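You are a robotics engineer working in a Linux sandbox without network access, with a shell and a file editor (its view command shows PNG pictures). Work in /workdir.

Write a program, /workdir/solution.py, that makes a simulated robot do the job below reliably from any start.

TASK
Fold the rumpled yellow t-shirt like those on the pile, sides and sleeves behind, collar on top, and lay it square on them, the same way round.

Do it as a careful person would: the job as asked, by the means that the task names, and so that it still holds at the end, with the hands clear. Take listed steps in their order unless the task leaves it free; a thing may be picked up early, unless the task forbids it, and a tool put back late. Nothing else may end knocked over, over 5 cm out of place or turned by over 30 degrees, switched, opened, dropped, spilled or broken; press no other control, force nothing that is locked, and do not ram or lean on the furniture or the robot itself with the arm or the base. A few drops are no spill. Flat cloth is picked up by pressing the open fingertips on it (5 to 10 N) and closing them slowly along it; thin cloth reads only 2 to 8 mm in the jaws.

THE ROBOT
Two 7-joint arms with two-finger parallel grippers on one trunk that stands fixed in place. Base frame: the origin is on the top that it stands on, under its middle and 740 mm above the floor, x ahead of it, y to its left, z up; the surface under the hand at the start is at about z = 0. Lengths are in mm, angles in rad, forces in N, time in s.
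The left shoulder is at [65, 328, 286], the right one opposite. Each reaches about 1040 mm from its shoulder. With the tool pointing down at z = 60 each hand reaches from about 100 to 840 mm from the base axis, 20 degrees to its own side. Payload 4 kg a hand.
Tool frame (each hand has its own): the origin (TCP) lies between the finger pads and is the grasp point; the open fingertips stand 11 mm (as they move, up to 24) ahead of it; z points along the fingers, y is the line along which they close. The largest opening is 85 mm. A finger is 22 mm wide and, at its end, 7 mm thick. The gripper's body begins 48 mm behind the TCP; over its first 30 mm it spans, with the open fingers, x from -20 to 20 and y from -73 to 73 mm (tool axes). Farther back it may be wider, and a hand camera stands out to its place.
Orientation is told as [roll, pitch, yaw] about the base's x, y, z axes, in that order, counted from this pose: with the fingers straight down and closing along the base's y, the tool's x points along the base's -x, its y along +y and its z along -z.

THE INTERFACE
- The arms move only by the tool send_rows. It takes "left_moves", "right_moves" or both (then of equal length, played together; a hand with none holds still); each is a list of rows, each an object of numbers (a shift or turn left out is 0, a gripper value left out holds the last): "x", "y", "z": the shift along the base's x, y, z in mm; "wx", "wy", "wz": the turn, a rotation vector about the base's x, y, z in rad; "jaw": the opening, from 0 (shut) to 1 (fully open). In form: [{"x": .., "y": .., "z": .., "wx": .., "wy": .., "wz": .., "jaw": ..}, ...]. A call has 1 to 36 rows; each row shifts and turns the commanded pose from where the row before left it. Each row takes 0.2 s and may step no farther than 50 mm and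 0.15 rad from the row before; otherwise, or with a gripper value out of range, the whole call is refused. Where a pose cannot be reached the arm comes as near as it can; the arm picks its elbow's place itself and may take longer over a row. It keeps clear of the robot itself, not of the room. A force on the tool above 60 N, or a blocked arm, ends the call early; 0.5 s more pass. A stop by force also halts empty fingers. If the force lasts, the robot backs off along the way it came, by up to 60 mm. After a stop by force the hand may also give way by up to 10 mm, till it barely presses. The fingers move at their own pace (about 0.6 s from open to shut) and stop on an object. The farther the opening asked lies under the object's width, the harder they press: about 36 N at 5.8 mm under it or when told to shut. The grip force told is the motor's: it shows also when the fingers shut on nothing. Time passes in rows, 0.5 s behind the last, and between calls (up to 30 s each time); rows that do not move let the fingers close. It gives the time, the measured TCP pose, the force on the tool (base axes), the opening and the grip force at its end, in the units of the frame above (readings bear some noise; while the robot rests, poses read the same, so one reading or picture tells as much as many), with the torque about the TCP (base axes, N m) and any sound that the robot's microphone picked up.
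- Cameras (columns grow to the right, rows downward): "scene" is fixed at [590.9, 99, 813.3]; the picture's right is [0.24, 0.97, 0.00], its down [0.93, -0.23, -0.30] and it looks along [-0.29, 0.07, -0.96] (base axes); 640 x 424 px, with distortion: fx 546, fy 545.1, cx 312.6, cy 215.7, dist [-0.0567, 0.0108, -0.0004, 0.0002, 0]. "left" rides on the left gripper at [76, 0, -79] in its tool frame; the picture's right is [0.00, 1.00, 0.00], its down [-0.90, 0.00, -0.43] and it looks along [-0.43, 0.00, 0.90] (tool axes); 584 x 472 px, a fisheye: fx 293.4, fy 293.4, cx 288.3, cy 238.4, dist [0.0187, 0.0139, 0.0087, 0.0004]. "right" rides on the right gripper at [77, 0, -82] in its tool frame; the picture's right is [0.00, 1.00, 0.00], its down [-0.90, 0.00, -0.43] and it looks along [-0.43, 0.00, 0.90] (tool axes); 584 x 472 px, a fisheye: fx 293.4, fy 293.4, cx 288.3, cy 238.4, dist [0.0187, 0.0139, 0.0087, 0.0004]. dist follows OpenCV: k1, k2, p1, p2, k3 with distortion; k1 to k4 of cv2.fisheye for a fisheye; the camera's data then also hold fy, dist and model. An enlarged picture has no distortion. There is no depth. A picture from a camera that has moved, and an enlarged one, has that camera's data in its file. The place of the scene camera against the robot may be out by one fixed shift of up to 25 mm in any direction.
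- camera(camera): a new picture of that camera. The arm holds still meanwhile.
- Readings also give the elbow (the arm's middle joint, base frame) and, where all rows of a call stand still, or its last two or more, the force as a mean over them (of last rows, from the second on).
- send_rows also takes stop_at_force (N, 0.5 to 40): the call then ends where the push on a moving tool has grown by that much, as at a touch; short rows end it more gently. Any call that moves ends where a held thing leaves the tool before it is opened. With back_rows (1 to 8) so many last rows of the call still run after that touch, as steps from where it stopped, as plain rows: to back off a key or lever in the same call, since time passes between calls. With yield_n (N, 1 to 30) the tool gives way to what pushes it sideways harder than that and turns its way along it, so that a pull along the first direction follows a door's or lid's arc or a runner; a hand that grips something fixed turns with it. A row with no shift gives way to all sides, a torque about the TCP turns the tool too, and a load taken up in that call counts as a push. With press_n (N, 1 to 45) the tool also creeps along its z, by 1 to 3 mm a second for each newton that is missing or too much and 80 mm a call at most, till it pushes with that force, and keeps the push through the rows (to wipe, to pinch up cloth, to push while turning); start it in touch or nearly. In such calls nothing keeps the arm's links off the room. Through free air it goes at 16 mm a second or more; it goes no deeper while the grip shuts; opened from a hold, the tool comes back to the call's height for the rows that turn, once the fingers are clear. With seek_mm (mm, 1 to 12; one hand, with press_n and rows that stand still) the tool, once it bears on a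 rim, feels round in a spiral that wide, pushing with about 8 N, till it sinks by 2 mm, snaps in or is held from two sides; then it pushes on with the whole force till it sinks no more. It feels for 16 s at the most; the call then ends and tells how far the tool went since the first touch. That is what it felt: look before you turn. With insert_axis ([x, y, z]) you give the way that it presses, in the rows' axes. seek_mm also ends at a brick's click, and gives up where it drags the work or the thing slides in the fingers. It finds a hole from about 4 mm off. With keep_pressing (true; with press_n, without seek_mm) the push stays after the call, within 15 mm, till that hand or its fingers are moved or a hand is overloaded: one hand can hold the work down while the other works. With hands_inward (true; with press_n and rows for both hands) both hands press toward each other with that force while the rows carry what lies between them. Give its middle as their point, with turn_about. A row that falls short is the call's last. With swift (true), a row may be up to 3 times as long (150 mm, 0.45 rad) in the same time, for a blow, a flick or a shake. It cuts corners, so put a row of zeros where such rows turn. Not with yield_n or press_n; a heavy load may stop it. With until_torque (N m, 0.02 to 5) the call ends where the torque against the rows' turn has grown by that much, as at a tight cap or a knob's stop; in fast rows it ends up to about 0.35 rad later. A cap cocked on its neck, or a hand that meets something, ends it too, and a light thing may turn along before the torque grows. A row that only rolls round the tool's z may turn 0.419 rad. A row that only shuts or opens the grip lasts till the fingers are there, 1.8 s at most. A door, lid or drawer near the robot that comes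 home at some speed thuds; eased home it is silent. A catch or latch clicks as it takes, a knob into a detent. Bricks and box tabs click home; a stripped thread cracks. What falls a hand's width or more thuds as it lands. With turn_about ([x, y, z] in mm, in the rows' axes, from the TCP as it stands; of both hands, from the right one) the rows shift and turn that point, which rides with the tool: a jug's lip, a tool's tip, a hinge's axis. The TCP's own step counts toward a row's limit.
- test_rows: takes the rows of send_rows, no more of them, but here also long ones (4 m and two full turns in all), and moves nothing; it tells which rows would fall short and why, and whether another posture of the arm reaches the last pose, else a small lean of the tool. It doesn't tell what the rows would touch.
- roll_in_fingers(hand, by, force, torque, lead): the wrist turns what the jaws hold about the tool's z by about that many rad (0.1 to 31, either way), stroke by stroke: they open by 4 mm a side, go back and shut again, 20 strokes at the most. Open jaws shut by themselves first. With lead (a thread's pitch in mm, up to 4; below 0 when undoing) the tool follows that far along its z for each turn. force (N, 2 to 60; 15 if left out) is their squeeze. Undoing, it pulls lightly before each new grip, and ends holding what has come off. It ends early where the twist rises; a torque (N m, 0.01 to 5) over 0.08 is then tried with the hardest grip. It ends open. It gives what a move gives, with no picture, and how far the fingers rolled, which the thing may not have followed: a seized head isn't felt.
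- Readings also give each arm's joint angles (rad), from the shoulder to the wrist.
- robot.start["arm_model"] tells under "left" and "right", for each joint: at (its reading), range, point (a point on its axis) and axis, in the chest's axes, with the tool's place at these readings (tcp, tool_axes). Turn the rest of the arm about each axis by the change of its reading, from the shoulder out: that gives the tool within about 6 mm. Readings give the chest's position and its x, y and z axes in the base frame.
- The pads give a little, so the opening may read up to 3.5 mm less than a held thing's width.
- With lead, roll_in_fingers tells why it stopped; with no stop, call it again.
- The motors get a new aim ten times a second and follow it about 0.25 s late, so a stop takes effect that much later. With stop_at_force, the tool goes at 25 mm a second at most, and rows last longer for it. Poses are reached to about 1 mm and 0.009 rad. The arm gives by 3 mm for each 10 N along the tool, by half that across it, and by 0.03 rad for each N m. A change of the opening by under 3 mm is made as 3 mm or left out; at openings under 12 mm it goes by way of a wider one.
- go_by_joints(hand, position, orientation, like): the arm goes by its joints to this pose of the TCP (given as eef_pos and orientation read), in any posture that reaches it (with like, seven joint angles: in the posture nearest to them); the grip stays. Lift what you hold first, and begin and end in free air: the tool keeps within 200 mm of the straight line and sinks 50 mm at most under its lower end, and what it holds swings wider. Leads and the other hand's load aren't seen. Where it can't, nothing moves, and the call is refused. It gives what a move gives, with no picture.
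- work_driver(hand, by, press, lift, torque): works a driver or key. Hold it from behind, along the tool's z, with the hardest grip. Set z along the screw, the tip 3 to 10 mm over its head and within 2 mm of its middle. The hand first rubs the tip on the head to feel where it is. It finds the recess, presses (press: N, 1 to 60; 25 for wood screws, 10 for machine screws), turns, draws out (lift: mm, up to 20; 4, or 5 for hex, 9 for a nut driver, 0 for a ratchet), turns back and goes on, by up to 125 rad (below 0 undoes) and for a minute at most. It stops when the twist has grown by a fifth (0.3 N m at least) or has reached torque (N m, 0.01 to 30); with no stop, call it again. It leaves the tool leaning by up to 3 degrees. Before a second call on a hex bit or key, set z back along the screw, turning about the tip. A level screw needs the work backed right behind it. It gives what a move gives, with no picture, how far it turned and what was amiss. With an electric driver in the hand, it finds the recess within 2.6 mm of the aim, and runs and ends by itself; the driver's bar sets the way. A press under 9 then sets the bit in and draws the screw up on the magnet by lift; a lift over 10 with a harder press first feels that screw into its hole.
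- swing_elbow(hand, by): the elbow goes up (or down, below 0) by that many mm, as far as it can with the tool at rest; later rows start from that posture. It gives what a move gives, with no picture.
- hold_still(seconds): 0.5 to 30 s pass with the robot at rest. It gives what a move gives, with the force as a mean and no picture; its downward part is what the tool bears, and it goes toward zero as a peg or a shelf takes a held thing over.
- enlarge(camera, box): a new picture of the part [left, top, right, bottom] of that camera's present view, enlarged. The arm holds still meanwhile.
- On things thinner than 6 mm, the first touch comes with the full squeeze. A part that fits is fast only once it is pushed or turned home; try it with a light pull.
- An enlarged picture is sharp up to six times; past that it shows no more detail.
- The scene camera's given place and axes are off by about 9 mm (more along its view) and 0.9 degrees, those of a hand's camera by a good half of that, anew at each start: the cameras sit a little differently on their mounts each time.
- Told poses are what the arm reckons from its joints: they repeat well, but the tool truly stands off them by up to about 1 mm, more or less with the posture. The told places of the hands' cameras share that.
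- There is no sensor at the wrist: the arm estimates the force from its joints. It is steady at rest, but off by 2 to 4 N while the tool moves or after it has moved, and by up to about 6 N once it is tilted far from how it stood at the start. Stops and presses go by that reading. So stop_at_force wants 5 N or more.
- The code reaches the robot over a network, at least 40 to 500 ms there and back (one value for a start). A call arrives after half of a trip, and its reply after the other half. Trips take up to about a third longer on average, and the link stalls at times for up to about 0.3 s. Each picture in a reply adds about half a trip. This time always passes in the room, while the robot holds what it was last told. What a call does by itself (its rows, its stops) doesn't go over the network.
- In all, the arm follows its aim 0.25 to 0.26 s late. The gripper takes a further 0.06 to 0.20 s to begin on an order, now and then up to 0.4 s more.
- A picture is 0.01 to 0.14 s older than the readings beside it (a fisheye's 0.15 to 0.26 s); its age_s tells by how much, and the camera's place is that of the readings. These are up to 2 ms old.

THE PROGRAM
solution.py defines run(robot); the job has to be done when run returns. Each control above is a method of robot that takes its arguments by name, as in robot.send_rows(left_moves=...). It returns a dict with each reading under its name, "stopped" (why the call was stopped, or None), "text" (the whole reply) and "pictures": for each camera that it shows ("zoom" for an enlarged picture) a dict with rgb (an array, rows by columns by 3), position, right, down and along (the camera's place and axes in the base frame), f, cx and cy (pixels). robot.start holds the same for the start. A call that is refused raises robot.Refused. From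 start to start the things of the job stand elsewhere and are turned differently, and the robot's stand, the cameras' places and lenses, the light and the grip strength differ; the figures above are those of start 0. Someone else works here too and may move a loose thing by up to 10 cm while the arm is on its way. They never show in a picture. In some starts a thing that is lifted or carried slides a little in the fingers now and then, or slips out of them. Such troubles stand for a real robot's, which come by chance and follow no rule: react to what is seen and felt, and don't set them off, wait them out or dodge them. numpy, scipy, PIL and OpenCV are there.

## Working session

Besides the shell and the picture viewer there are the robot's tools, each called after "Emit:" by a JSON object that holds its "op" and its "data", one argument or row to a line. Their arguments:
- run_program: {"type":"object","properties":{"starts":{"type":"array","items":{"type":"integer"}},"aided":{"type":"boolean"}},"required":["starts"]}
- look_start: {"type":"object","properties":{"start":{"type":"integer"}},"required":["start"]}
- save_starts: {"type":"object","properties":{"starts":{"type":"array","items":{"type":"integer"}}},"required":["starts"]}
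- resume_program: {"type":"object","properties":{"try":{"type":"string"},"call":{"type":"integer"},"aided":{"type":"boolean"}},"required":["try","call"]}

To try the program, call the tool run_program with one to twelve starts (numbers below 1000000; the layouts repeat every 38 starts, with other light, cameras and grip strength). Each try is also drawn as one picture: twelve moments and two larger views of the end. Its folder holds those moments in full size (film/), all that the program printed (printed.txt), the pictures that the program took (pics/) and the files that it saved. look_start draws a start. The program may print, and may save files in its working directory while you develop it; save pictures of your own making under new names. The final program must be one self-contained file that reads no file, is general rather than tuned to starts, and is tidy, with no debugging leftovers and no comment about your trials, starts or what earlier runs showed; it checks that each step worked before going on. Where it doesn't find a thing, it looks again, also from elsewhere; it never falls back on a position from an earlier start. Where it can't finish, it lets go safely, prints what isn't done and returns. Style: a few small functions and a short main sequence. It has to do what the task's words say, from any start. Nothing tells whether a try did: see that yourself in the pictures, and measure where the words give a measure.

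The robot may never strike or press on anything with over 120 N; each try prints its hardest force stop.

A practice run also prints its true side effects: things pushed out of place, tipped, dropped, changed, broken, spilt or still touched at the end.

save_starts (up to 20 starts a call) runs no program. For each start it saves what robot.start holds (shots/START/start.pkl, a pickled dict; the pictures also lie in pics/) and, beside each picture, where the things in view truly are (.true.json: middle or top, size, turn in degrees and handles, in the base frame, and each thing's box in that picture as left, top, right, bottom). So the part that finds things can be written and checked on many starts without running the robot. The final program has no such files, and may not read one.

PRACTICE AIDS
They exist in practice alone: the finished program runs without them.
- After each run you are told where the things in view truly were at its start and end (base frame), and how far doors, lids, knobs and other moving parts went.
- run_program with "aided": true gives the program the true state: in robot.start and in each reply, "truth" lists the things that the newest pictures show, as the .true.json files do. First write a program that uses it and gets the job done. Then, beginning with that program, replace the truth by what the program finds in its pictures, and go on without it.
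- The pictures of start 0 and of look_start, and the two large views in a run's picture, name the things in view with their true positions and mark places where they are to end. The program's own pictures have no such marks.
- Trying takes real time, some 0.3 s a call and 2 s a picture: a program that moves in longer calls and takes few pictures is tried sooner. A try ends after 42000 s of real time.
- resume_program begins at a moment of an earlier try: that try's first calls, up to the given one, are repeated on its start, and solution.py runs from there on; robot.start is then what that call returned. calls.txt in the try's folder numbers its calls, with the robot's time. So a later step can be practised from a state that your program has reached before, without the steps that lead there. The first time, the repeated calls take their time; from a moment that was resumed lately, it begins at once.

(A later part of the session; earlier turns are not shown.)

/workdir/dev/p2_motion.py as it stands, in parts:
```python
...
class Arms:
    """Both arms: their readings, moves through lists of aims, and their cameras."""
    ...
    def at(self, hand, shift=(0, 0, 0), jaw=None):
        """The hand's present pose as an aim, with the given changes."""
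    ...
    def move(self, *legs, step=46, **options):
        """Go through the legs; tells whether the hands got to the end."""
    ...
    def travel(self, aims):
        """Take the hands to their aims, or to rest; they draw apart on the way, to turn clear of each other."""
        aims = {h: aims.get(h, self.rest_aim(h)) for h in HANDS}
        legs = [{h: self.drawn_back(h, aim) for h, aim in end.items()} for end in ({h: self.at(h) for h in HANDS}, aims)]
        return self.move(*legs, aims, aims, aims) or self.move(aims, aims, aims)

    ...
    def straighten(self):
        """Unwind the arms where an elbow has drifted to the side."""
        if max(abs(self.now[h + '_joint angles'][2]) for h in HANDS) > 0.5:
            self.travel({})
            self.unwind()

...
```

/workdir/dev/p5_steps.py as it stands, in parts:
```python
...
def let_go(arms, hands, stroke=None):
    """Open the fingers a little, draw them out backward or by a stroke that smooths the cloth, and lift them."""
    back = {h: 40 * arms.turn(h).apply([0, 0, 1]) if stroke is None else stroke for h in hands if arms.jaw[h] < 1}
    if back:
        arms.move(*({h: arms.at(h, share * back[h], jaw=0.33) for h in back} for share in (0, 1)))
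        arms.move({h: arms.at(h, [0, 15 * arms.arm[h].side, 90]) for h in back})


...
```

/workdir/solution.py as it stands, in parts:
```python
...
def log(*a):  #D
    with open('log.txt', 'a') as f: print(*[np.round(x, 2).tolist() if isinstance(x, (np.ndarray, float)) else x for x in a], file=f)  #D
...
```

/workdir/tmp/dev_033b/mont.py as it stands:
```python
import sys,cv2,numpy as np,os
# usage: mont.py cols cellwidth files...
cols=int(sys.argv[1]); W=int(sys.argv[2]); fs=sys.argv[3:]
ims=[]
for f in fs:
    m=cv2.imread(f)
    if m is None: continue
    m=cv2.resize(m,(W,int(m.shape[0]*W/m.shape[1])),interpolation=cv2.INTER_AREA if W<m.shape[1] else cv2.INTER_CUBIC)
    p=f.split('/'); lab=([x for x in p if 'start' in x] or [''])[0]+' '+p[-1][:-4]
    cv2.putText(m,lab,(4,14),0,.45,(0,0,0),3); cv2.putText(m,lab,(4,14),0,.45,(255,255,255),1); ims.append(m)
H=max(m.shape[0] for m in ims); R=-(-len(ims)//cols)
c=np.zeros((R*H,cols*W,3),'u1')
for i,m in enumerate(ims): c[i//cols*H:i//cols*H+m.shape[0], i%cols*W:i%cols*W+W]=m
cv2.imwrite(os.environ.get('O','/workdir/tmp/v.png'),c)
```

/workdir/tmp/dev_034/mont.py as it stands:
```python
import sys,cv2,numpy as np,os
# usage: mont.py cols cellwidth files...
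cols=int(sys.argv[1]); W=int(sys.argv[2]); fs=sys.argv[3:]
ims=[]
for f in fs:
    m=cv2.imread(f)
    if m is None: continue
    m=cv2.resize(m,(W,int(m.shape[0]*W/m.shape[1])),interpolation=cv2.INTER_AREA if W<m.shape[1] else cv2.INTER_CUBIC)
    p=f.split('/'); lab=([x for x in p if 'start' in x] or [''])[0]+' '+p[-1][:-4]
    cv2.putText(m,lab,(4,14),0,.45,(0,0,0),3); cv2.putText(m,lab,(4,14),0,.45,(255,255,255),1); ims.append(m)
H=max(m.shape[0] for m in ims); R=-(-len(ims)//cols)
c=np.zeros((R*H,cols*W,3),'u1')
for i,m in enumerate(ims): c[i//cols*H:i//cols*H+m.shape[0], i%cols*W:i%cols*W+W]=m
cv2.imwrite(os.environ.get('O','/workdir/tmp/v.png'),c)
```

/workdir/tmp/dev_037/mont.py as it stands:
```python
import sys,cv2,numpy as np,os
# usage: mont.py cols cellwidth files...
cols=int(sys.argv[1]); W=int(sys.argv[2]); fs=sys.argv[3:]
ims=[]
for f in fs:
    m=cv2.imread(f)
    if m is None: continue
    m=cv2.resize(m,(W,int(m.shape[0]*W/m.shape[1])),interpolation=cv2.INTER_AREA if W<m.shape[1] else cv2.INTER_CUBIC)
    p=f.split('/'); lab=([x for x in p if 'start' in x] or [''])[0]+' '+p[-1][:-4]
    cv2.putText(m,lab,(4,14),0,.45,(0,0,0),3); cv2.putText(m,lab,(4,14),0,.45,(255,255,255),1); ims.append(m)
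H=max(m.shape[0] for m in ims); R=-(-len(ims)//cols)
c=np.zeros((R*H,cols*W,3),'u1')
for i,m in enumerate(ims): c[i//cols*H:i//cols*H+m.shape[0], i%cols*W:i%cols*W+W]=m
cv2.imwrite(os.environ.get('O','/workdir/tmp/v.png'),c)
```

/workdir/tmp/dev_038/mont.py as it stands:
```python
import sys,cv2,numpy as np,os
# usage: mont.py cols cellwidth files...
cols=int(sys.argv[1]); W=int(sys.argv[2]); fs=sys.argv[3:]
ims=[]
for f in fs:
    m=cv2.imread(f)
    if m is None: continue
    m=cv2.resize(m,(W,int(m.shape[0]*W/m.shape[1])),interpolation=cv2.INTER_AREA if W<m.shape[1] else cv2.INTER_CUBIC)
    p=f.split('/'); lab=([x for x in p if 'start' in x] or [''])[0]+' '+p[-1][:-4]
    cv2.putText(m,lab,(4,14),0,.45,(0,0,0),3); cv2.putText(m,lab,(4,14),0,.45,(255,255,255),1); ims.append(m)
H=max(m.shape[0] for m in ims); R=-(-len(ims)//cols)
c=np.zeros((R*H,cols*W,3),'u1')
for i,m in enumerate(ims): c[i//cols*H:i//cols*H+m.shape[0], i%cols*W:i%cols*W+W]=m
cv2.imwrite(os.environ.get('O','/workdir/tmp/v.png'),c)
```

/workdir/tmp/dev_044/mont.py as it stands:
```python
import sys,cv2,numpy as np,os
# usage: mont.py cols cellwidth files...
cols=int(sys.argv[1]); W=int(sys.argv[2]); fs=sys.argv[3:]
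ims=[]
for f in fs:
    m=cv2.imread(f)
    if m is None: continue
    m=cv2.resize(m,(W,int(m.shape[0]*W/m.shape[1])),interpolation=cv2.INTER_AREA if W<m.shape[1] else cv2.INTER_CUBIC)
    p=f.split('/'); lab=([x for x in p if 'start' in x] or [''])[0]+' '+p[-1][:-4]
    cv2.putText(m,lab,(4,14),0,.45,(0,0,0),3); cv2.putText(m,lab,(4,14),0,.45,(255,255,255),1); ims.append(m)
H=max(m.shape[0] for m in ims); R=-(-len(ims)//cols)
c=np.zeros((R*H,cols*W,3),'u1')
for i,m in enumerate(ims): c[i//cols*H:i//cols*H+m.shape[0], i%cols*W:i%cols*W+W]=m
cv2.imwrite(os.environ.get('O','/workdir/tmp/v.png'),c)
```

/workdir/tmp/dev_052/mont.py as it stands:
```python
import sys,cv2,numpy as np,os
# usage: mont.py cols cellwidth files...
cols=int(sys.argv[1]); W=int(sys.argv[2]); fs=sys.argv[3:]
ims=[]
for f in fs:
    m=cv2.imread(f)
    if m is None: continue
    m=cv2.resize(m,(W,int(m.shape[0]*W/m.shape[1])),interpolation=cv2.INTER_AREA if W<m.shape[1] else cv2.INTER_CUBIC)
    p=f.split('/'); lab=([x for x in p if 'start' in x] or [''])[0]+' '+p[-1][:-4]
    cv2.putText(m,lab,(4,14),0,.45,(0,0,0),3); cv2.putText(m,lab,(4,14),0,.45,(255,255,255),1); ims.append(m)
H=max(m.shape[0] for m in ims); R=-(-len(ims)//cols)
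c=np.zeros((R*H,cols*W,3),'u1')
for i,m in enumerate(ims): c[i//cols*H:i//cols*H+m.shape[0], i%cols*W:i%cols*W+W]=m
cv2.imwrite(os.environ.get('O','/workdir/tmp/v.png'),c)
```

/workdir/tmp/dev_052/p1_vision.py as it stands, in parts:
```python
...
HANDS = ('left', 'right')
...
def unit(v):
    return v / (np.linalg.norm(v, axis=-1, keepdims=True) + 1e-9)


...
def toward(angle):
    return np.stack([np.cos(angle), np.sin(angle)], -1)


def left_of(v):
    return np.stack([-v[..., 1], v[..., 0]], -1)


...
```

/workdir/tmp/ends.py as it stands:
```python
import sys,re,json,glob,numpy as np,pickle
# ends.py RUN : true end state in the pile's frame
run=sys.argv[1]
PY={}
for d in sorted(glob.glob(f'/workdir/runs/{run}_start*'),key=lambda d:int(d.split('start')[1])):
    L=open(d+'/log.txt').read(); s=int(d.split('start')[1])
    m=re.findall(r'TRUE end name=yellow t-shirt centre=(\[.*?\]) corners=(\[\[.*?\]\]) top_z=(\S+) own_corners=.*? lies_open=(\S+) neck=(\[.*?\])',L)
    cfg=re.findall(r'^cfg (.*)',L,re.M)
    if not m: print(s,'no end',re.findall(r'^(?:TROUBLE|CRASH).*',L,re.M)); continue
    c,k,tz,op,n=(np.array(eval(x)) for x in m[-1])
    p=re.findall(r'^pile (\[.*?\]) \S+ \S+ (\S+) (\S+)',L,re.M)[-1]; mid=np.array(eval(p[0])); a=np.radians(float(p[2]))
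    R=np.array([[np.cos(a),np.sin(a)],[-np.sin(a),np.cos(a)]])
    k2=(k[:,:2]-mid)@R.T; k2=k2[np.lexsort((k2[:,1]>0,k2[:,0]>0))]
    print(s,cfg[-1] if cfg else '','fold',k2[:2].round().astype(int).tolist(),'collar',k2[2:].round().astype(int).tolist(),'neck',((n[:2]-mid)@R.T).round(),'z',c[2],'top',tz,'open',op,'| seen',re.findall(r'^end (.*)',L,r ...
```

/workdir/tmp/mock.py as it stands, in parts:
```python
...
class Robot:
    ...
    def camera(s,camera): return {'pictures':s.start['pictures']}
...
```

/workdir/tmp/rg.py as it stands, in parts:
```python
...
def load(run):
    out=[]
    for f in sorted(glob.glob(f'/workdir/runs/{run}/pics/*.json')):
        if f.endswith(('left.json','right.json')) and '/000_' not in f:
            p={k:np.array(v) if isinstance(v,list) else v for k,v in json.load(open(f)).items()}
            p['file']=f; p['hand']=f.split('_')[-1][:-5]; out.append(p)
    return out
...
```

```bash
cd /workdir; cp tmp/final_052.py solution.py; cd tmp; python3 shear.py 053; python3 ends.py 053 | sed "s/{[^}]*}//"; cd ..; for s in 438 96 134; do grep -A14 "^half" runs/053_start$s/log.txt | grep -v TRUE | cut -c1-420; echo; done; python3 - <<'E'
import glob,re
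for d in sorted(glob.glob('/workdir/runs/053_*')):
    out=[]
    for l in open(d+'/log.txt'):
        if l.startswith('probe'):
            P=[eval(x) for x in re.findall(r'\[.*?\]',l)]
            out.append('%s h%3.0f,%3.0f n%4d,%3d'%(l.split()[1][:5],(P[0][0]+P[1][0])/2,(P[0][1]+P[1][1])/2,*P[4][:2]))
    print(d[-8:],' | '.join(out))
E
```

```text
053   48 L10 table hem   -9 neck  -10 mid   -3 | pile hem  -21 neck  -11 mid    1 | shear   -1 ->   11 | aside -0.8 carry -0.04 225.69 191.05
053   86 L10 table hem   -2 neck   -5 mid   -4 | pile hem   -3 neck    5 mid    2 | shear   -2 ->    9 | aside -0.81 carry -0.02 222.93 189.77
053  580 L10 table hem    0 neck   -5 mid   -2 | pile hem   -2 neck   -1 mid    1 | shear   -5 ->    1 | aside -0.81 carry -0.05 225.22 179.66
053   50 L12 table hem    5 neck    4 mid   -3 | pile hem  -14 neck    1 mid   -1 | shear   -1 ->   15 | aside -0.73 carry 0.09 236.69 193.42
053   88 L12 table hem    5 neck   -2 mid    2 | pile hem  -11 neck   15 mid    8 | shear   -7 ->   25 | aside -0.72 carry -0.04 227.66 182.53
053  582 L12 table hem    5 neck    0 mid   -1 | pile hem   -4 neck   -2 mid    3 | shear   -4 ->    2 | aside -0.72 carry 0.0 227.47 185.37
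053  279 L13 table hem   11 neck    1 mid    3 | pile hem   16 neck   -7 mid    2 | shear   -9 ->  -22 | aside -0.88 carry 0.06 233.02 184.16
053   55 L17 table hem   -8 neck   -2 mid   -1 | pile hem   -3 neck   -9 mid   -2 | shear    6 ->   -7 | aside -0.32 carry -0.02 220.82 182.74
053   96 L20 table hem   -7 neck   -1 mid   -6 | pile hem   -1 neck    5 mid   -1 | shear    7 ->    7 | aside -0.06 carry 0.0 232.09 189.9
053  134 L20 table hem   -4 neck   -5 mid   -5 | pile hem   -6 neck    6 mid   -4 | shear   -1 ->   12 | aside -0.06 carry 0.01 239.45 191.71
053  438 L20 table hem  -23 neck    9 mid   -2 | pile hem  -18 neck   20 mid   -0 | shear   33 ->   39 | aside -0.06 carry -0.05 236.64 190.78
053  325 L21 table hem    4 neck   -4 mid   -2 | pile hem  -10 neck  -18 mid   -3 | shear   -8 ->   -9 | aside -0.59 carry 0.0 232.67 188.47
48  fold [[-130, -79], [-111, 97]] collar [[105, -88], [98, 105]] neck [109. -11.] z 54.0 top 74.0 open 0.33 | seen [-88.1, 104.98] [-123.25, 113.61] loose 4.09 fill 0.86
50  fold [[-121, -84], [-116, 89]] collar [[114, -82], [106, 100]] neck [121.   1.] z 56.0 top 82.0 open 0.34 | seen [-96.56, 93.15] [-126.16, 119.11] loose 10.69 fill 0.87
55  fold [[-113, -91], [-105, 96]] collar [[105, -84], [108, 82]] neck [112.  -9.] z 55.0 top 75.0 open 0.29 | seen [-80.79, 88.89] [-110.63, 117.33] loose 1.81 fill 0.93
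86  fold [[-113, -84], [-110, 97]] collar [[110, -78], [103, 100]] neck [119.   5.] z 55.0 top 75.0 open 0.31 | seen [-87.65, 100.73] [-118.04, 113.57] loose 4.91 fill 0.92
88  fold [[-117, -79], [-107, 98]] collar [[119, -73], [101, 109]] neck [119.  15.] z 56.0 top 78.0 open 0.31 | seen [-82.96, 100.94] [-118.07, 115.39] loose 5.05 fill 0.93
96  fold [[-116, -82], [-107, 87]] collar [[104, -91], [92, 102]] neck [116.   5.] z 55.0 top 77.0 open 0.3 | seen [-86.75, 93.23] [-120.71, 111.51] loose 9.69 fill 0.9
134  fold [[-117, -94], [-108, 87]] collar [[98, -88], [80, 100]] neck [105.   6.] z 57.0 top 81.0 open 0.3 | seen [-91.3, 92.78] [-124.86, 107.06] loose 8.04 fill 0.92
279  fold [[-119, -83], [-115, 92]] collar [[100, -104], [107, 82]] neck [112.  -7.] z 55.0 top 81.0 open 0.32 | seen [-93.85, 104.94] [-117.29, 112.75] loose 3.57 fill 0.9
325  fold [[-117, -83], [-100, 94]] collar [[103, -106], [111, 90]] neck [116. -18.] z 56.0 top 77.0 open 0.31 | seen [-92.7, 93.39] [-114.04, 107.52] loose 2.58 fill 0.91
438  fold [[-116, -86], [-103, 92]] collar [[111, -78], [96, 99]] neck [118.  20.] z 56.0 top 81.0 open 0.32 | seen [-92.09, 93.97] [-125.86, 114.21] loose 11.09 fill 0.88
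580  fold [[-113, -79], [-105, 96]] collar [[109, -79], [105, 86]] neck [112.  -1.] z 57.0 top 81.0 open 0.29 | seen [-84.77, 87.88] [-117.35, 114.47] loose 3.81 fill 0.9
582  fold [[-123, -86], [-109, 94]] collar [[112, -79], [112, 96]] neck [118.  -2.] z 54.0 top 75.0 open 0.32 | seen [-84.85, 97.63] [-113.93, 120.34] loose 9.04 fill 0.87
half [216.08, 82.69, -34.62] [[36.0, -58.41], [50.99, 58.41]] [[381.25, -58.41], [381.25, 58.41]] 90.0
track fold 2.15 right: [212.52, 14.17, 5.0, 6.95, -0.0, 0.0, 0.0] -> [422.58, -130.84, 26.0, 6.95, -0.33, 0.23, 0.0] left: [291.23, 101.79, 5.0, 4.11, -0.0, 0.0, 0.0] -> [488.95, -34.71, 26.0, 4.11, -0.33, 0.23, 0.0]
  travel[35] t=270.2 r=2194 l:[272, 115, 129] F[0, 2, -1] w47.2 q-0.4,-2.0 r:[199, 31, 129] F[0, 0, -2] w47.2 q-0.4,2.4
  pinch[3] t=271.4 r=2205 l:[274, 115, 29] F[0, 1, 0] w47.2 q-0.2,-2.2 r:[198, 33, 29] F[0, -1, 0] w47.2 q-0.3,2.2
  pinch[16] t=275.4 r=2312 l:[289, 103, 29] F[-4, 2, 8] w7.6 q-0.2,-2.1 r:[212, 16, 28] F[-1, 1, 7] w5.9 q-0.3,2.3
  follow[13] t=278.7 r=2417 l:[498, -41, 46] F[-2, 1, -1] w3.5 q-0.3,-1.8 r:[431, -138, 45] F[0, 1, 0] w4.1 q-1.1,2.9
  let_go[3] t=280.6 r=2460 l:[536, -68, 56] F[-1, 1, -1] w28.4 q-0.3,-1.7 r:[472, -166, 55] F[0, 0, 0] w28.1 q-1.2,2.9
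  let_go[3] t=282.0 r=2463 l:[537, -52, 147] F[-2, 1, -2] w28.4 q-0.3,-1.7 r:[472, -182, 145] F[0, 1, -2] w28.1 q-1.3,2.9
  travel[36] t=290.0 r=2470 l:[388, 380, 399] F[0, 0, -2] w84.8 q-0.4,0.1 r:[388, -378, 400] F[1, 0, -1] w85.3 q-0.7,0.1
  travel[10] t=297.5 r=2477 l:[255, 193, 425] F[0, 1, 0] w84.8 q-0.2,0.0 r:[205, -270, 420] F[0, -1, -1] w85.3 q-0.0,-0.0
packet [322.47, 9.24, -34.62] [-0.57, -112.92] [239.88, 87.85] [[-106.0, -104.0, -105.0, -105.0, -106.0, -108.0, -107.0, -111.0, -113.0, -113.0], [86.0, 86.0, 85.0, 83.0, 81.0, 81.0, 81.0, 80.0, 80.0, 79.0]]
packet [317.94, 4.53, -38.24] [-0.0, -97.62] [238.59, 98.6] [[7.0, 237.0], [1.0, 222.0], [1.0, 226.0]]
  travel[12] t=301.3 r=2483 l:[294, 329, 424] F[1, 1, -1] w84.8 q-0.1,-0.0 r:[400, -62, 416] F[0, -2, -1] w85.3 q-0.4,-0.3
pile [541.61, 204.5] 184.38 225.53 36.0 137.12

half [231.01, 83.22, -42.09] [[35.96, -58.5], [42.92, 58.5]] [[376.79, -58.5], [376.79, 58.5]] 90.0
track fold 1.76 right: [218.5, 15.7, 5.0, 6.89, -0.0, 0.0, 0.0] -> [404.66, -152.41, 26.0, 6.89, -0.3, 0.27, 0.0] left: [302.07, 97.87, 5.0, 3.98, -0.0, 0.0, 0.0] -> [483.07, -65.57, 26.0, 3.98, -0.3, 0.27, 0.0]
  travel[35] t=250.1 r=1999 l:[284, 113, 130] F[1, 2, -2] w47.1 q-0.4,-1.8 r:[204, 34, 129] F[2, 0, -1] w47.1 q-0.4,2.3
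  pinch[3] t=251.3 r=2007 l:[285, 114, 29] F[0, 2, -2] w47.1 q-0.2,-2.0 r:[206, 34, 29] F[-1, 0, 0] w47.1 q-0.3,2.2
  pinch[16] t=255.1 r=2104 l:[302, 98, 28] F[-5, 4, 7] w4.3 q-0.2,-2.0 r:[218, 18, 28] F[-2, 2, 7] w4.0 q-0.3,2.3
  follow[13] t=258.4 r=2200 l:[490, -72, 45] F[0, 2, -1] w4.0 q-0.3,-1.7 r:[412, -161, 45] F[2, -1, 0] w4.0 q-1.1,2.9
  let_go[3] t=259.8 r=2246 l:[525, -103, 56] F[-2, 0, -2] w27.9 q-0.3,-1.7 r:[448, -195, 55] F[1, 1, -1] w27.9 q-1.2,2.9
  let_go[3] t=261.0 r=2273 l:[524, -87, 146] F[-2, 0, -1] w27.9 q-0.3,-1.6 r:[448, -209, 146] F[1, 1, 0] w27.9 q-1.4,2.9
  travel[35] t=268.6 r=2286 l:[390, 379, 399] F[-1, 0, -3] w85.2 q-0.3,0.1 r:[390, -380, 399] F[-1, 0, -1] w85.2 q-0.7,0.1
  travel[10] t=275.7 r=2293 l:[260, 177, 424] F[2, 2, -1] w85.2 q-0.3,-0.0 r:[198, -280, 424] F[0, 1, -1] w85.2 q-0.0,-0.0
packet [336.87, -12.37, -42.09] [-7.19, -113.9] [239.9, 102.77] [[-82.0, -84.0, -86.0, -87.0, -91.0, -94.0, -97.0, -105.0, -109.0, -113.0], [102.0, 102.0, 103.0, 100.0, 97.0, 96.0, 95.0, 95.0, 94.0, 94.0]]
packet [350.09, -2.73, -50.83] [-0.61, -102.67] [232.6, 105.34] [[0.0, 221.0], [1.0, 218.0], [0.0, 224.0]]
  travel[13] t=279.2 r=2299 l:[285, 329, 420] F[0, 2, 0] w85.2 q-0.1,-0.1 r:[400, -62, 416] F[2, 0, 0] w85.2 q-0.4,-0.3
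pile [541.76, 203.27] 186.62 225.22 36.0 135.86

half [227.43, 73.44, -40.63] [[36.0, -58.62], [42.73, 58.62]] [[365.07, -58.62], [365.07, 58.62]] 100.0
track fold 1.74 right: [216.58, 5.51, 5.0, 6.92, -0.0, 0.0, 0.0] -> [390.44, -143.66, 26.0, 6.92, -0.3, 0.26, 0.0] left: [298.03, 90.1, 5.0, 4.0, -0.0, 0.0, 0.0] -> [466.78, -54.68, 26.0, 4.0, -0.3, 0.26, 0.0]
  travel[35] t=241.0 r=1917 l:[281, 105, 129] F[0, -1, 0] w47.2 q-0.4,-1.9 r:[202, 25, 129] F[0, 0, -1] w47.2 q-0.4,2.4
  pinch[3] t=242.2 r=1925 l:[280, 105, 29] F[0, -1, 0] w47.2 q-0.2,-2.0 r:[203, 24, 29] F[-1, -1, -1] w47.2 q-0.2,2.2
  pinch[16] t=245.9 r=2019 l:[299, 90, 28] F[-2, 0, 7] w4.0 q-0.2,-2.0 r:[217, 8, 28] F[-2, 0, 6] w5.3 q-0.3,2.3
  follow[13] t=249.1 r=2106 l:[474, -61, 46] F[-1, -1, 1] w3.6 q-0.3,-1.7 r:[398, -153, 44] F[-1, -1, 1] w5.0 q-1.0,2.9
  let_go[3] t=250.6 r=2144 l:[511, -92, 58] F[0, -1, 2] w27.7 q-0.3,-1.7 r:[436, -186, 54] F[-1, 0, -1] w27.7 q-1.2,2.9
  let_go[3] t=251.9 r=2161 l:[509, -76, 146] F[0, -1, -1] w27.7 q-0.3,-1.7 r:[436, -200, 145] F[-1, 2, -3] w28.1 q-1.4,2.9
  travel[36] t=259.8 r=2169 l:[389, 380, 399] F[0, -2, -1] w84.8 q-0.3,0.1 r:[390, -379, 400] F[0, 2, -3] w85.1 q-0.8,0.1
  travel[10] t=267.0 r=2176 l:[249, 183, 424] F[0, -1, 0] w84.8 q-0.2,-0.1 r:[189, -280, 424] F[-1, 0, -5] w85.1 q0.0,-0.0
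packet [307.53, 4.71, -40.63] [-0.0, -109.65] [245.95, 95.45] [[-99.0, -96.0, -96.0, -97.0, -97.0, -99.0, -99.0, -101.0, -104.0, -105.0], [95.0, 94.0, 93.0, 92.0, 91.0, 90.0, 90.0, 90.0, 89.0, 89.0]]
packet [308.58, 5.48, -43.69] [0.0, -101.06] [243.15, 102.3] [[11.0, 222.0], [0.0, 224.0], [8.0, 240.0]]
  travel[13] t=270.5 r=2182 l:[286, 329, 420] F[0, -1, 0] w84.8 q-0.0,-0.2 r:[401, -61, 416] F[-1, -1, -3] w85.1 q-0.5,-0.3
pile [541.11, 203.31] 185.74 223.03 40.0 136.74

start134 pinch h161,  4 n 199, -1 | lifte h 34,  6 n  -8,  3 | over h 16,  8 n -23,  9 | over2 h 18,  7 n -20,  8 | over3 h 14,  8 n -27,  9 | touch h 13,  6 n -33,  7 | mid h-35,  2 n-112, 12
start279 pinch h154, -6 n 195, 10 | lifte h 18, -8 n -19, 20 | over h  8,  6 n -29, 34 | over2 h 10,  6 n -22, 34 | over3 h 10,  5 n -25, 33 | touch h  5,  5 n -36, 30 | mid h-53,  2 n-115, 27
start325 pinch h162,  0 n 193,  8 | lifte h 22,  4 n  -5, 30 | over h  5, 10 n -18, 16 | over2 h  1,  9 n -24, 14 | over3 h  3,  8 n -22, 15 | touch h  1,  8 n -32, 16 | mid h-59, 11 n-115, 22
start438 pinch h158, 16 n 201,-20 | lifte h 28, 31 n   4,-13 | over h 12, 19 n -17,-16 | over2 h  8, 20 n -27,-16 | over3 h 10, 20 n -23,-15 | touch h  9, 20 n -29,-15 | mid h-42, 21 n-123,-13
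_start48 pinch h164,  8 n 191, 12 | lifte h 19,  7 n -10, 18 | over h 12, 26 n -17, 24 | over2 h 13, 26 n -17, 25 | over3 h 13, 26 n -19, 25 | touch h 12, 24 n -32, 22 | mid h-49, 29 n-110, 25
_start50 pinch h160,  4 n 201,  6 | lifte h 26,  2 n -13,  6 | over h 20, 15 n -27, 11 | over2 h 20, 16 n -28, 12 | over3 h 19, 15 n -27, 11 | touch h 18, 14 n -36, 12 | mid h-38, 16 n-116, 13
_start55 pinch h164,  4 n 187,  0 | lifte h 14,  3 n -16,  9 | over h  3,  5 n -29, 14 | over2 h  4,  6 n -28, 15 | over3 h  4,  6 n -28, 15 | touch h  2,  6 n -39, 16 | mid h-68,  5 n-117, 14
start580 pinch h162, -2 n 190,  7 | lifte h 23, -4 n  -4, 11 | over h 10, 13 n -22,  9 | over2 h 10, 13 n -22,  9 | over3 h  9, 13 n -23,  8 | touch h  8, 16 n -32, 12 | mid h-64, 15 n-114, 20
start582 pinch h158, -6 n 197,  2 | lifte h 20, -4 n -11,  6 | over h  9, 12 n -10,  1 | over2 h  9, 12 n -10,  0 | over3 h  9, 12 n -10,  0 | touch h  9, 12 n -34,  5 | mid h-62,  9 n-121,  9
_start86 pinch h160, -0 n 190,  0 | lifte h 17,  0 n -10,  6 | over h  6, 14 n -31, 10 | over2 h  6, 15 n -31,  9 | over3 h  5, 14 n -35, 10 | touch h  2, 17 n -41,  9 | mid h-68, 16 n-116, 11
_start88 pinch h163,-13 n 197, -7 | lifte h 18,  0 n -10,  3 | over h 16, 13 n -27,  0 | over2 h 16, 14 n -25,  0 | over3 h 16, 14 n -26,  1 | touch h 16, 14 n -34,  3 | mid h-50, 20 n-117, 10
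_start96 pinch h162,  7 n 193,  0 | lifte h 24,  6 n -15, -4 | over h  3,  3 n -36, -3 | over2 h  7,  4 n -24,  0 | over3 h  6,  2 n -29, -2 | touch h  0,  4 n -38,  2 | mid h-66,  3 n-120, -1
```

```bash
cd /workdir/dev; cp ../tmp/dev_052/p5_steps.py .; cat > rs438.py <<'E'
import pickle,json,sys
d=pickle.load(open('/workdir/shots/20/start.pkl','rb'))
st=json.loads(json.dumps({k:d[k] for k in ('arm_model','chest position')},default=lambda a:a.tolist()))
src=''.join(open('/workdir/dev/'+f).read() for f in ('p1_vision.py','p0_debug.py','p2_motion.py','p3_look.py','p4_plan.py','p5_steps.py'))
src+=f'''

def run(robot):
    robot.start.update({st}); arms = Arms(robot); arms.jaw = dict.fromkeys(HANDS, 0.55)
    log(robot.start['text'])
    hover = {{h: arms.at(h) for h in HANDS}}; log(*hover.values())
    across = unit(hover['left'][:2] - hover['right'][:2]); out = left_of(across)
    for lean in (0, 0.07):
        def opened(share, lift=0):
            aims = {{}}
            for h, a in hover.items():
                c = left_of(toward(a[3])); s = 42 * 0.55 * (share - 1) * c * np.sign(c @ out)
                aims[h] = a + [*s, lift - 100, 0, *(-lean * arms.arm[h].side * across), 0.55 * (share - 1)]
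            return aims
        log('=== lean', lean)
        if lean:
            arms.straighten(); arms.travel(opened(1, 100)); log(arms.now['text'])
        arms.move(opened(1)); log(arms.now['text'])
        cv2.imwrite(f'q_down{{lean}}.png', robot.camera(camera='scene')['pictures']['scene']['rgb'][..., ::-1])
        arms.move(*map(opened, [1] * 5 + list(np.linspace(1, 0, 12)[1:])), press_n=7); log(arms.now['text'])
        let_go(arms, HANDS)
'''
open('/workdir/solution.py','w').write(src); compile(src,'s','exec')
E
python3 rs438.py
```

```text
(no output)
```

Emit:
{"op": "resume_program", "data": {
  "try": "052_start438",
  "call": 121
}}

```text
start 438: the program ran to its end; ended at 332 s after 11 calls; force stops 0; side effects: none; picture: runs/054_start438/film.png
truly, at the start (base frame, mm): yellow t-shirt middle [300.0, -59.0, 32.0], its own corners (two of the hem, then the upper outer ends) [[234.0, -15.0, 1.0], [297.0, -52.0, 1.0], [280.0, -167.0, 1.0], [302.0, 36.0, 1.0]], the middle of its top edge [354.0, -127.0, 5.0], 21% lying open; folded green t-shirt middle [540.0, 205.0, 31.0], turned 46.0 degrees; folded blue t-shirt middle [538.0, 218.0, 10.0], turned 44.0 degrees
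truly, at the end (base frame, mm): yellow t-shirt middle [407.0, -81.0, 13.0], its own corners (two of the hem, then the upper outer ends) [[449.0, -155.0, 6.0], [492.0, -103.0, 16.0], [483.0, -93.0, 11.0], [432.0, -94.0, 22.0]], the middle of its top edge [484.0, -165.0, 0.0], 27% lying open; folded green t-shirt middle [540.0, 205.0, 31.0], turned 46.0 degrees; folded blue t-shirt middle [538.0, 218.0, 10.0], turned 44.0 degrees
```

```bash
cd /workdir; cp tmp/final_052.py solution.py; grep -vE "^(chest|left_torque|right_torque|left_grip_f|right_grip_f|      joints)" runs/054_start438/log.txt | cut -c1-520; python3 dev/mont.py 2 700 runs/054_start438/q_down*.png
```

```text
time: 310.8
left_eef_pos: [370.8, 34.2, 132.6]
left_orientation: [-0.002, 0.065, -2.29]
left_wrist_force: [0.1, 2.2, -1.6]
left_gripper_width: 42.9
left_joint angles: [0.48, 0.552, -0.473, 1.808, 0.398, 0.885, -2.005]
left_elbow: [256.1, 235.1, 646.0]
left hand out of reach, approached as far as the arm can: row 30 (row 30: the arm would meet the other arm; short by 6.0 mm and 0.0 rad)
right_eef_pos: [295.9, -53.8, 128.3]
right_orientation: [0.002, -0.003, 0.456]
right_wrist_force: [-1.4, -4.2, 1.0]
right_gripper_width: 42.4
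right_joint angles: [0.541, 0.422, -0.421, 2.037, 0.253, 0.728, 2.478]
right_elbow: [209.1, -247.1, 671.0]
left joints allow a turn about the tool's z of: [5.76, -0.175]
right joints allow a turn about the tool's z of: [2.793, 0.0]
[371.79, 35.4, 108.65, 3.99, 0.04, 0.05, 0.55] [295.94, -53.73, 104.3, 6.74, 0.0, 0.0, 0.55]
=== lean 0
  run[3] t=312.0 r=1065 l:[370, 34, 35] F[1, 2, -1] w46.7 q-0.4,-2.1 r:[297, -54, 30] F[-2, -3, 3] w46.7 q-0.3,2.3
time: 312.0
left_eef_pos: [370.3, 34.0, 34.6]
left_orientation: [-0.005, 0.061, -2.288]
left_wrist_force: [1.2, 1.6, -1.2]
left_gripper_width: 46.7
left_joint angles: [0.538, 0.733, -0.391, 1.89, 0.546, 0.642, -2.145]
left_elbow: [303.1, 192.0, 599.8]
right_eef_pos: [296.6, -54.4, 29.9]
right_orientation: [0.0, -0.003, 0.457]
right_wrist_force: [-2.3, -2.7, 2.9]
right_gripper_width: 46.7
right_joint angles: [0.658, 0.639, -0.279, 2.128, 0.415, 0.422, 2.334]
right_elbow: [261.1, -181.9, 624.8]
left joints allow a turn about the tool's z of: [5.76, 0.0]
right joints allow a turn about the tool's z of: [1.396, 0.0]
  run[16] t=316.3 r=1150 l:[386, 17, 32] F[-3, 0, 6] w8.4 q-0.4,-2.1 r:[307, -70, 32] F[-1, 4, 7] w8.9 q-0.3,2.4
time: 316.3
left_eef_pos: [386.4, 17.2, 31.9]
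left_orientation: [0.0, 0.071, -2.297]
left_wrist_force: [-2.6, 0.0, 6.3]
left_gripper_width: 8.4
left_joint angles: [0.562, 0.766, -0.377, 1.817, 0.543, 0.677, -2.128]
left_elbow: [308.1, 180.0, 590.9]
right_eef_pos: [307.1, -69.5, 32.2]
right_orientation: [0.01, -0.005, 0.459]
right_wrist_force: [-1.4, 3.7, 7.2]
right_gripper_width: 8.9
right_joint angles: [0.583, 0.628, -0.3, 2.145, 0.426, 0.414, 2.381]
right_elbow: [269.1, -199.0, 627.0]
left joints allow a turn about the tool's z of: [5.76, -2.269]
right joints allow a turn about the tool's z of: [2.618, -1.047]
  let_go[2] t=319.0 r=1197 l:[387, 17, 69] F[0, 0, -2] w28.1 q-0.4,-2.1 r:[306, -74, 70] F[-1, 0, -1] w28.4 q-0.3,2.5
  let_go[2] t=320.1 r=1202 l:[386, 32, 159] F[-1, 1, -1] w28.1 q-0.5,-2.0 r:[306, -90, 160] F[-1, 0, -1] w28.4 q-0.5,2.6
=== lean 0.07
  travel[11] t=323.0 r=1205 l:[372, 36, 133] F[0, 1, -1] w47.2 q-0.5,-1.9 r:[294, -55, 127] F[0, 0, 0] w46.4 q-0.4,2.4
time: 323.0
left_eef_pos: [372.0, 35.8, 132.6]
left_orientation: [-0.002, 0.0, -2.286]
left_wrist_force: [-0.5, 0.7, -1.4]
left_mean force: [-0.43, 0.04, -2.02]
left_gripper_width: 47.2
left_joint angles: [0.405, 0.555, -0.506, 1.813, 0.342, 0.862, -1.927]
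left_elbow: [264.0, 248.9, 644.9]
right_eef_pos: [294.2, -55.0, 126.9]
right_orientation: [0.028, -0.065, 0.457]
right_wrist_force: [0.2, 0.0, 0.0]
right_mean force: [0.19, 0.55, -0.61]
right_gripper_width: 46.4
right_joint angles: [0.511, 0.389, -0.449, 2.108, 0.29, 0.628, 2.445]
right_elbow: [200.0, -258.0, 675.9]
left joints allow a turn about the tool's z of: [5.76, -2.269]
right joints allow a turn about the tool's z of: [6.283, -1.571]
  run[3] t=324.2 r=1211 l:[372, 36, 33] F[0, 0, -1] w47.2 q-0.4,-2.0 r:[296, -55, 31] F[-1, -1, 4] w46.7 q-0.3,2.3
time: 324.2
left_eef_pos: [371.9, 35.5, 32.7]
left_orientation: [0.0, -0.009, -2.286]
left_wrist_force: [-0.5, -0.4, -1.4]
left_gripper_width: 47.2
left_joint angles: [0.492, 0.73, -0.377, 1.902, 0.438, 0.59, -2.004]
left_elbow: [308.1, 203.9, 601.0]
right_eef_pos: [295.5, -55.4, 30.7]
right_orientation: [0.028, -0.065, 0.456]
right_wrist_force: [-0.8, -1.0, 4.1]
right_gripper_width: 46.7
right_joint angles: [0.672, 0.611, -0.251, 2.201, 0.494, 0.309, 2.255]
right_elbow: [251.1, -184.9, 630.9]
left joints allow a turn about the tool's z of: [5.76, -2.443]
right joints allow a turn about the tool's z of: [6.283, -1.571]
  run[16] t=328.4 r=1274 l:[389, 19, 32] F[-3, 2, 7] w7.3 q-0.4,-2.0 r:[305, -73, 32] F[-2, 4, 8] w8.4 q-0.3,2.3
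time: 328.4
left_eef_pos: [389.0, 19.3, 31.9]
left_orientation: [0.004, -0.005, -2.295]
left_wrist_force: [-3.1, 2.1, 7.3]
left_gripper_width: 7.3
left_joint angles: [0.503, 0.761, -0.374, 1.824, 0.429, 0.634, -1.981]
left_elbow: [315.2, 196.0, 591.9]
right_eef_pos: [305.0, -72.8, 32.5]
right_orientation: [0.033, -0.074, 0.457]
right_wrist_force: [-1.9, 3.8, 8.1]
right_gripper_width: 8.4
right_joint angles: [0.607, 0.599, -0.26, 2.231, 0.52, 0.283, 2.286]
right_elbow: [257.1, -200.0, 634.1]
left joints allow a turn about the tool's z of: [5.76, -2.443]
right joints allow a turn about the tool's z of: [6.283, -1.571]
  let_go[2] t=331.2 r=1317 l:[390, 20, 69] F[-1, 0, -1] w28.1 q-0.4,-1.9 r:[302, -79, 69] F[0, 0, -1] w28.1 q-0.4,2.3
  let_go[2] t=332.3 r=1320 l:[389, 36, 158] F[-1, 0, -1] w28.1 q-0.5,-1.8 r:[302, -93, 160] F[1, 0, -1] w28.1 q-0.6,2.6
```

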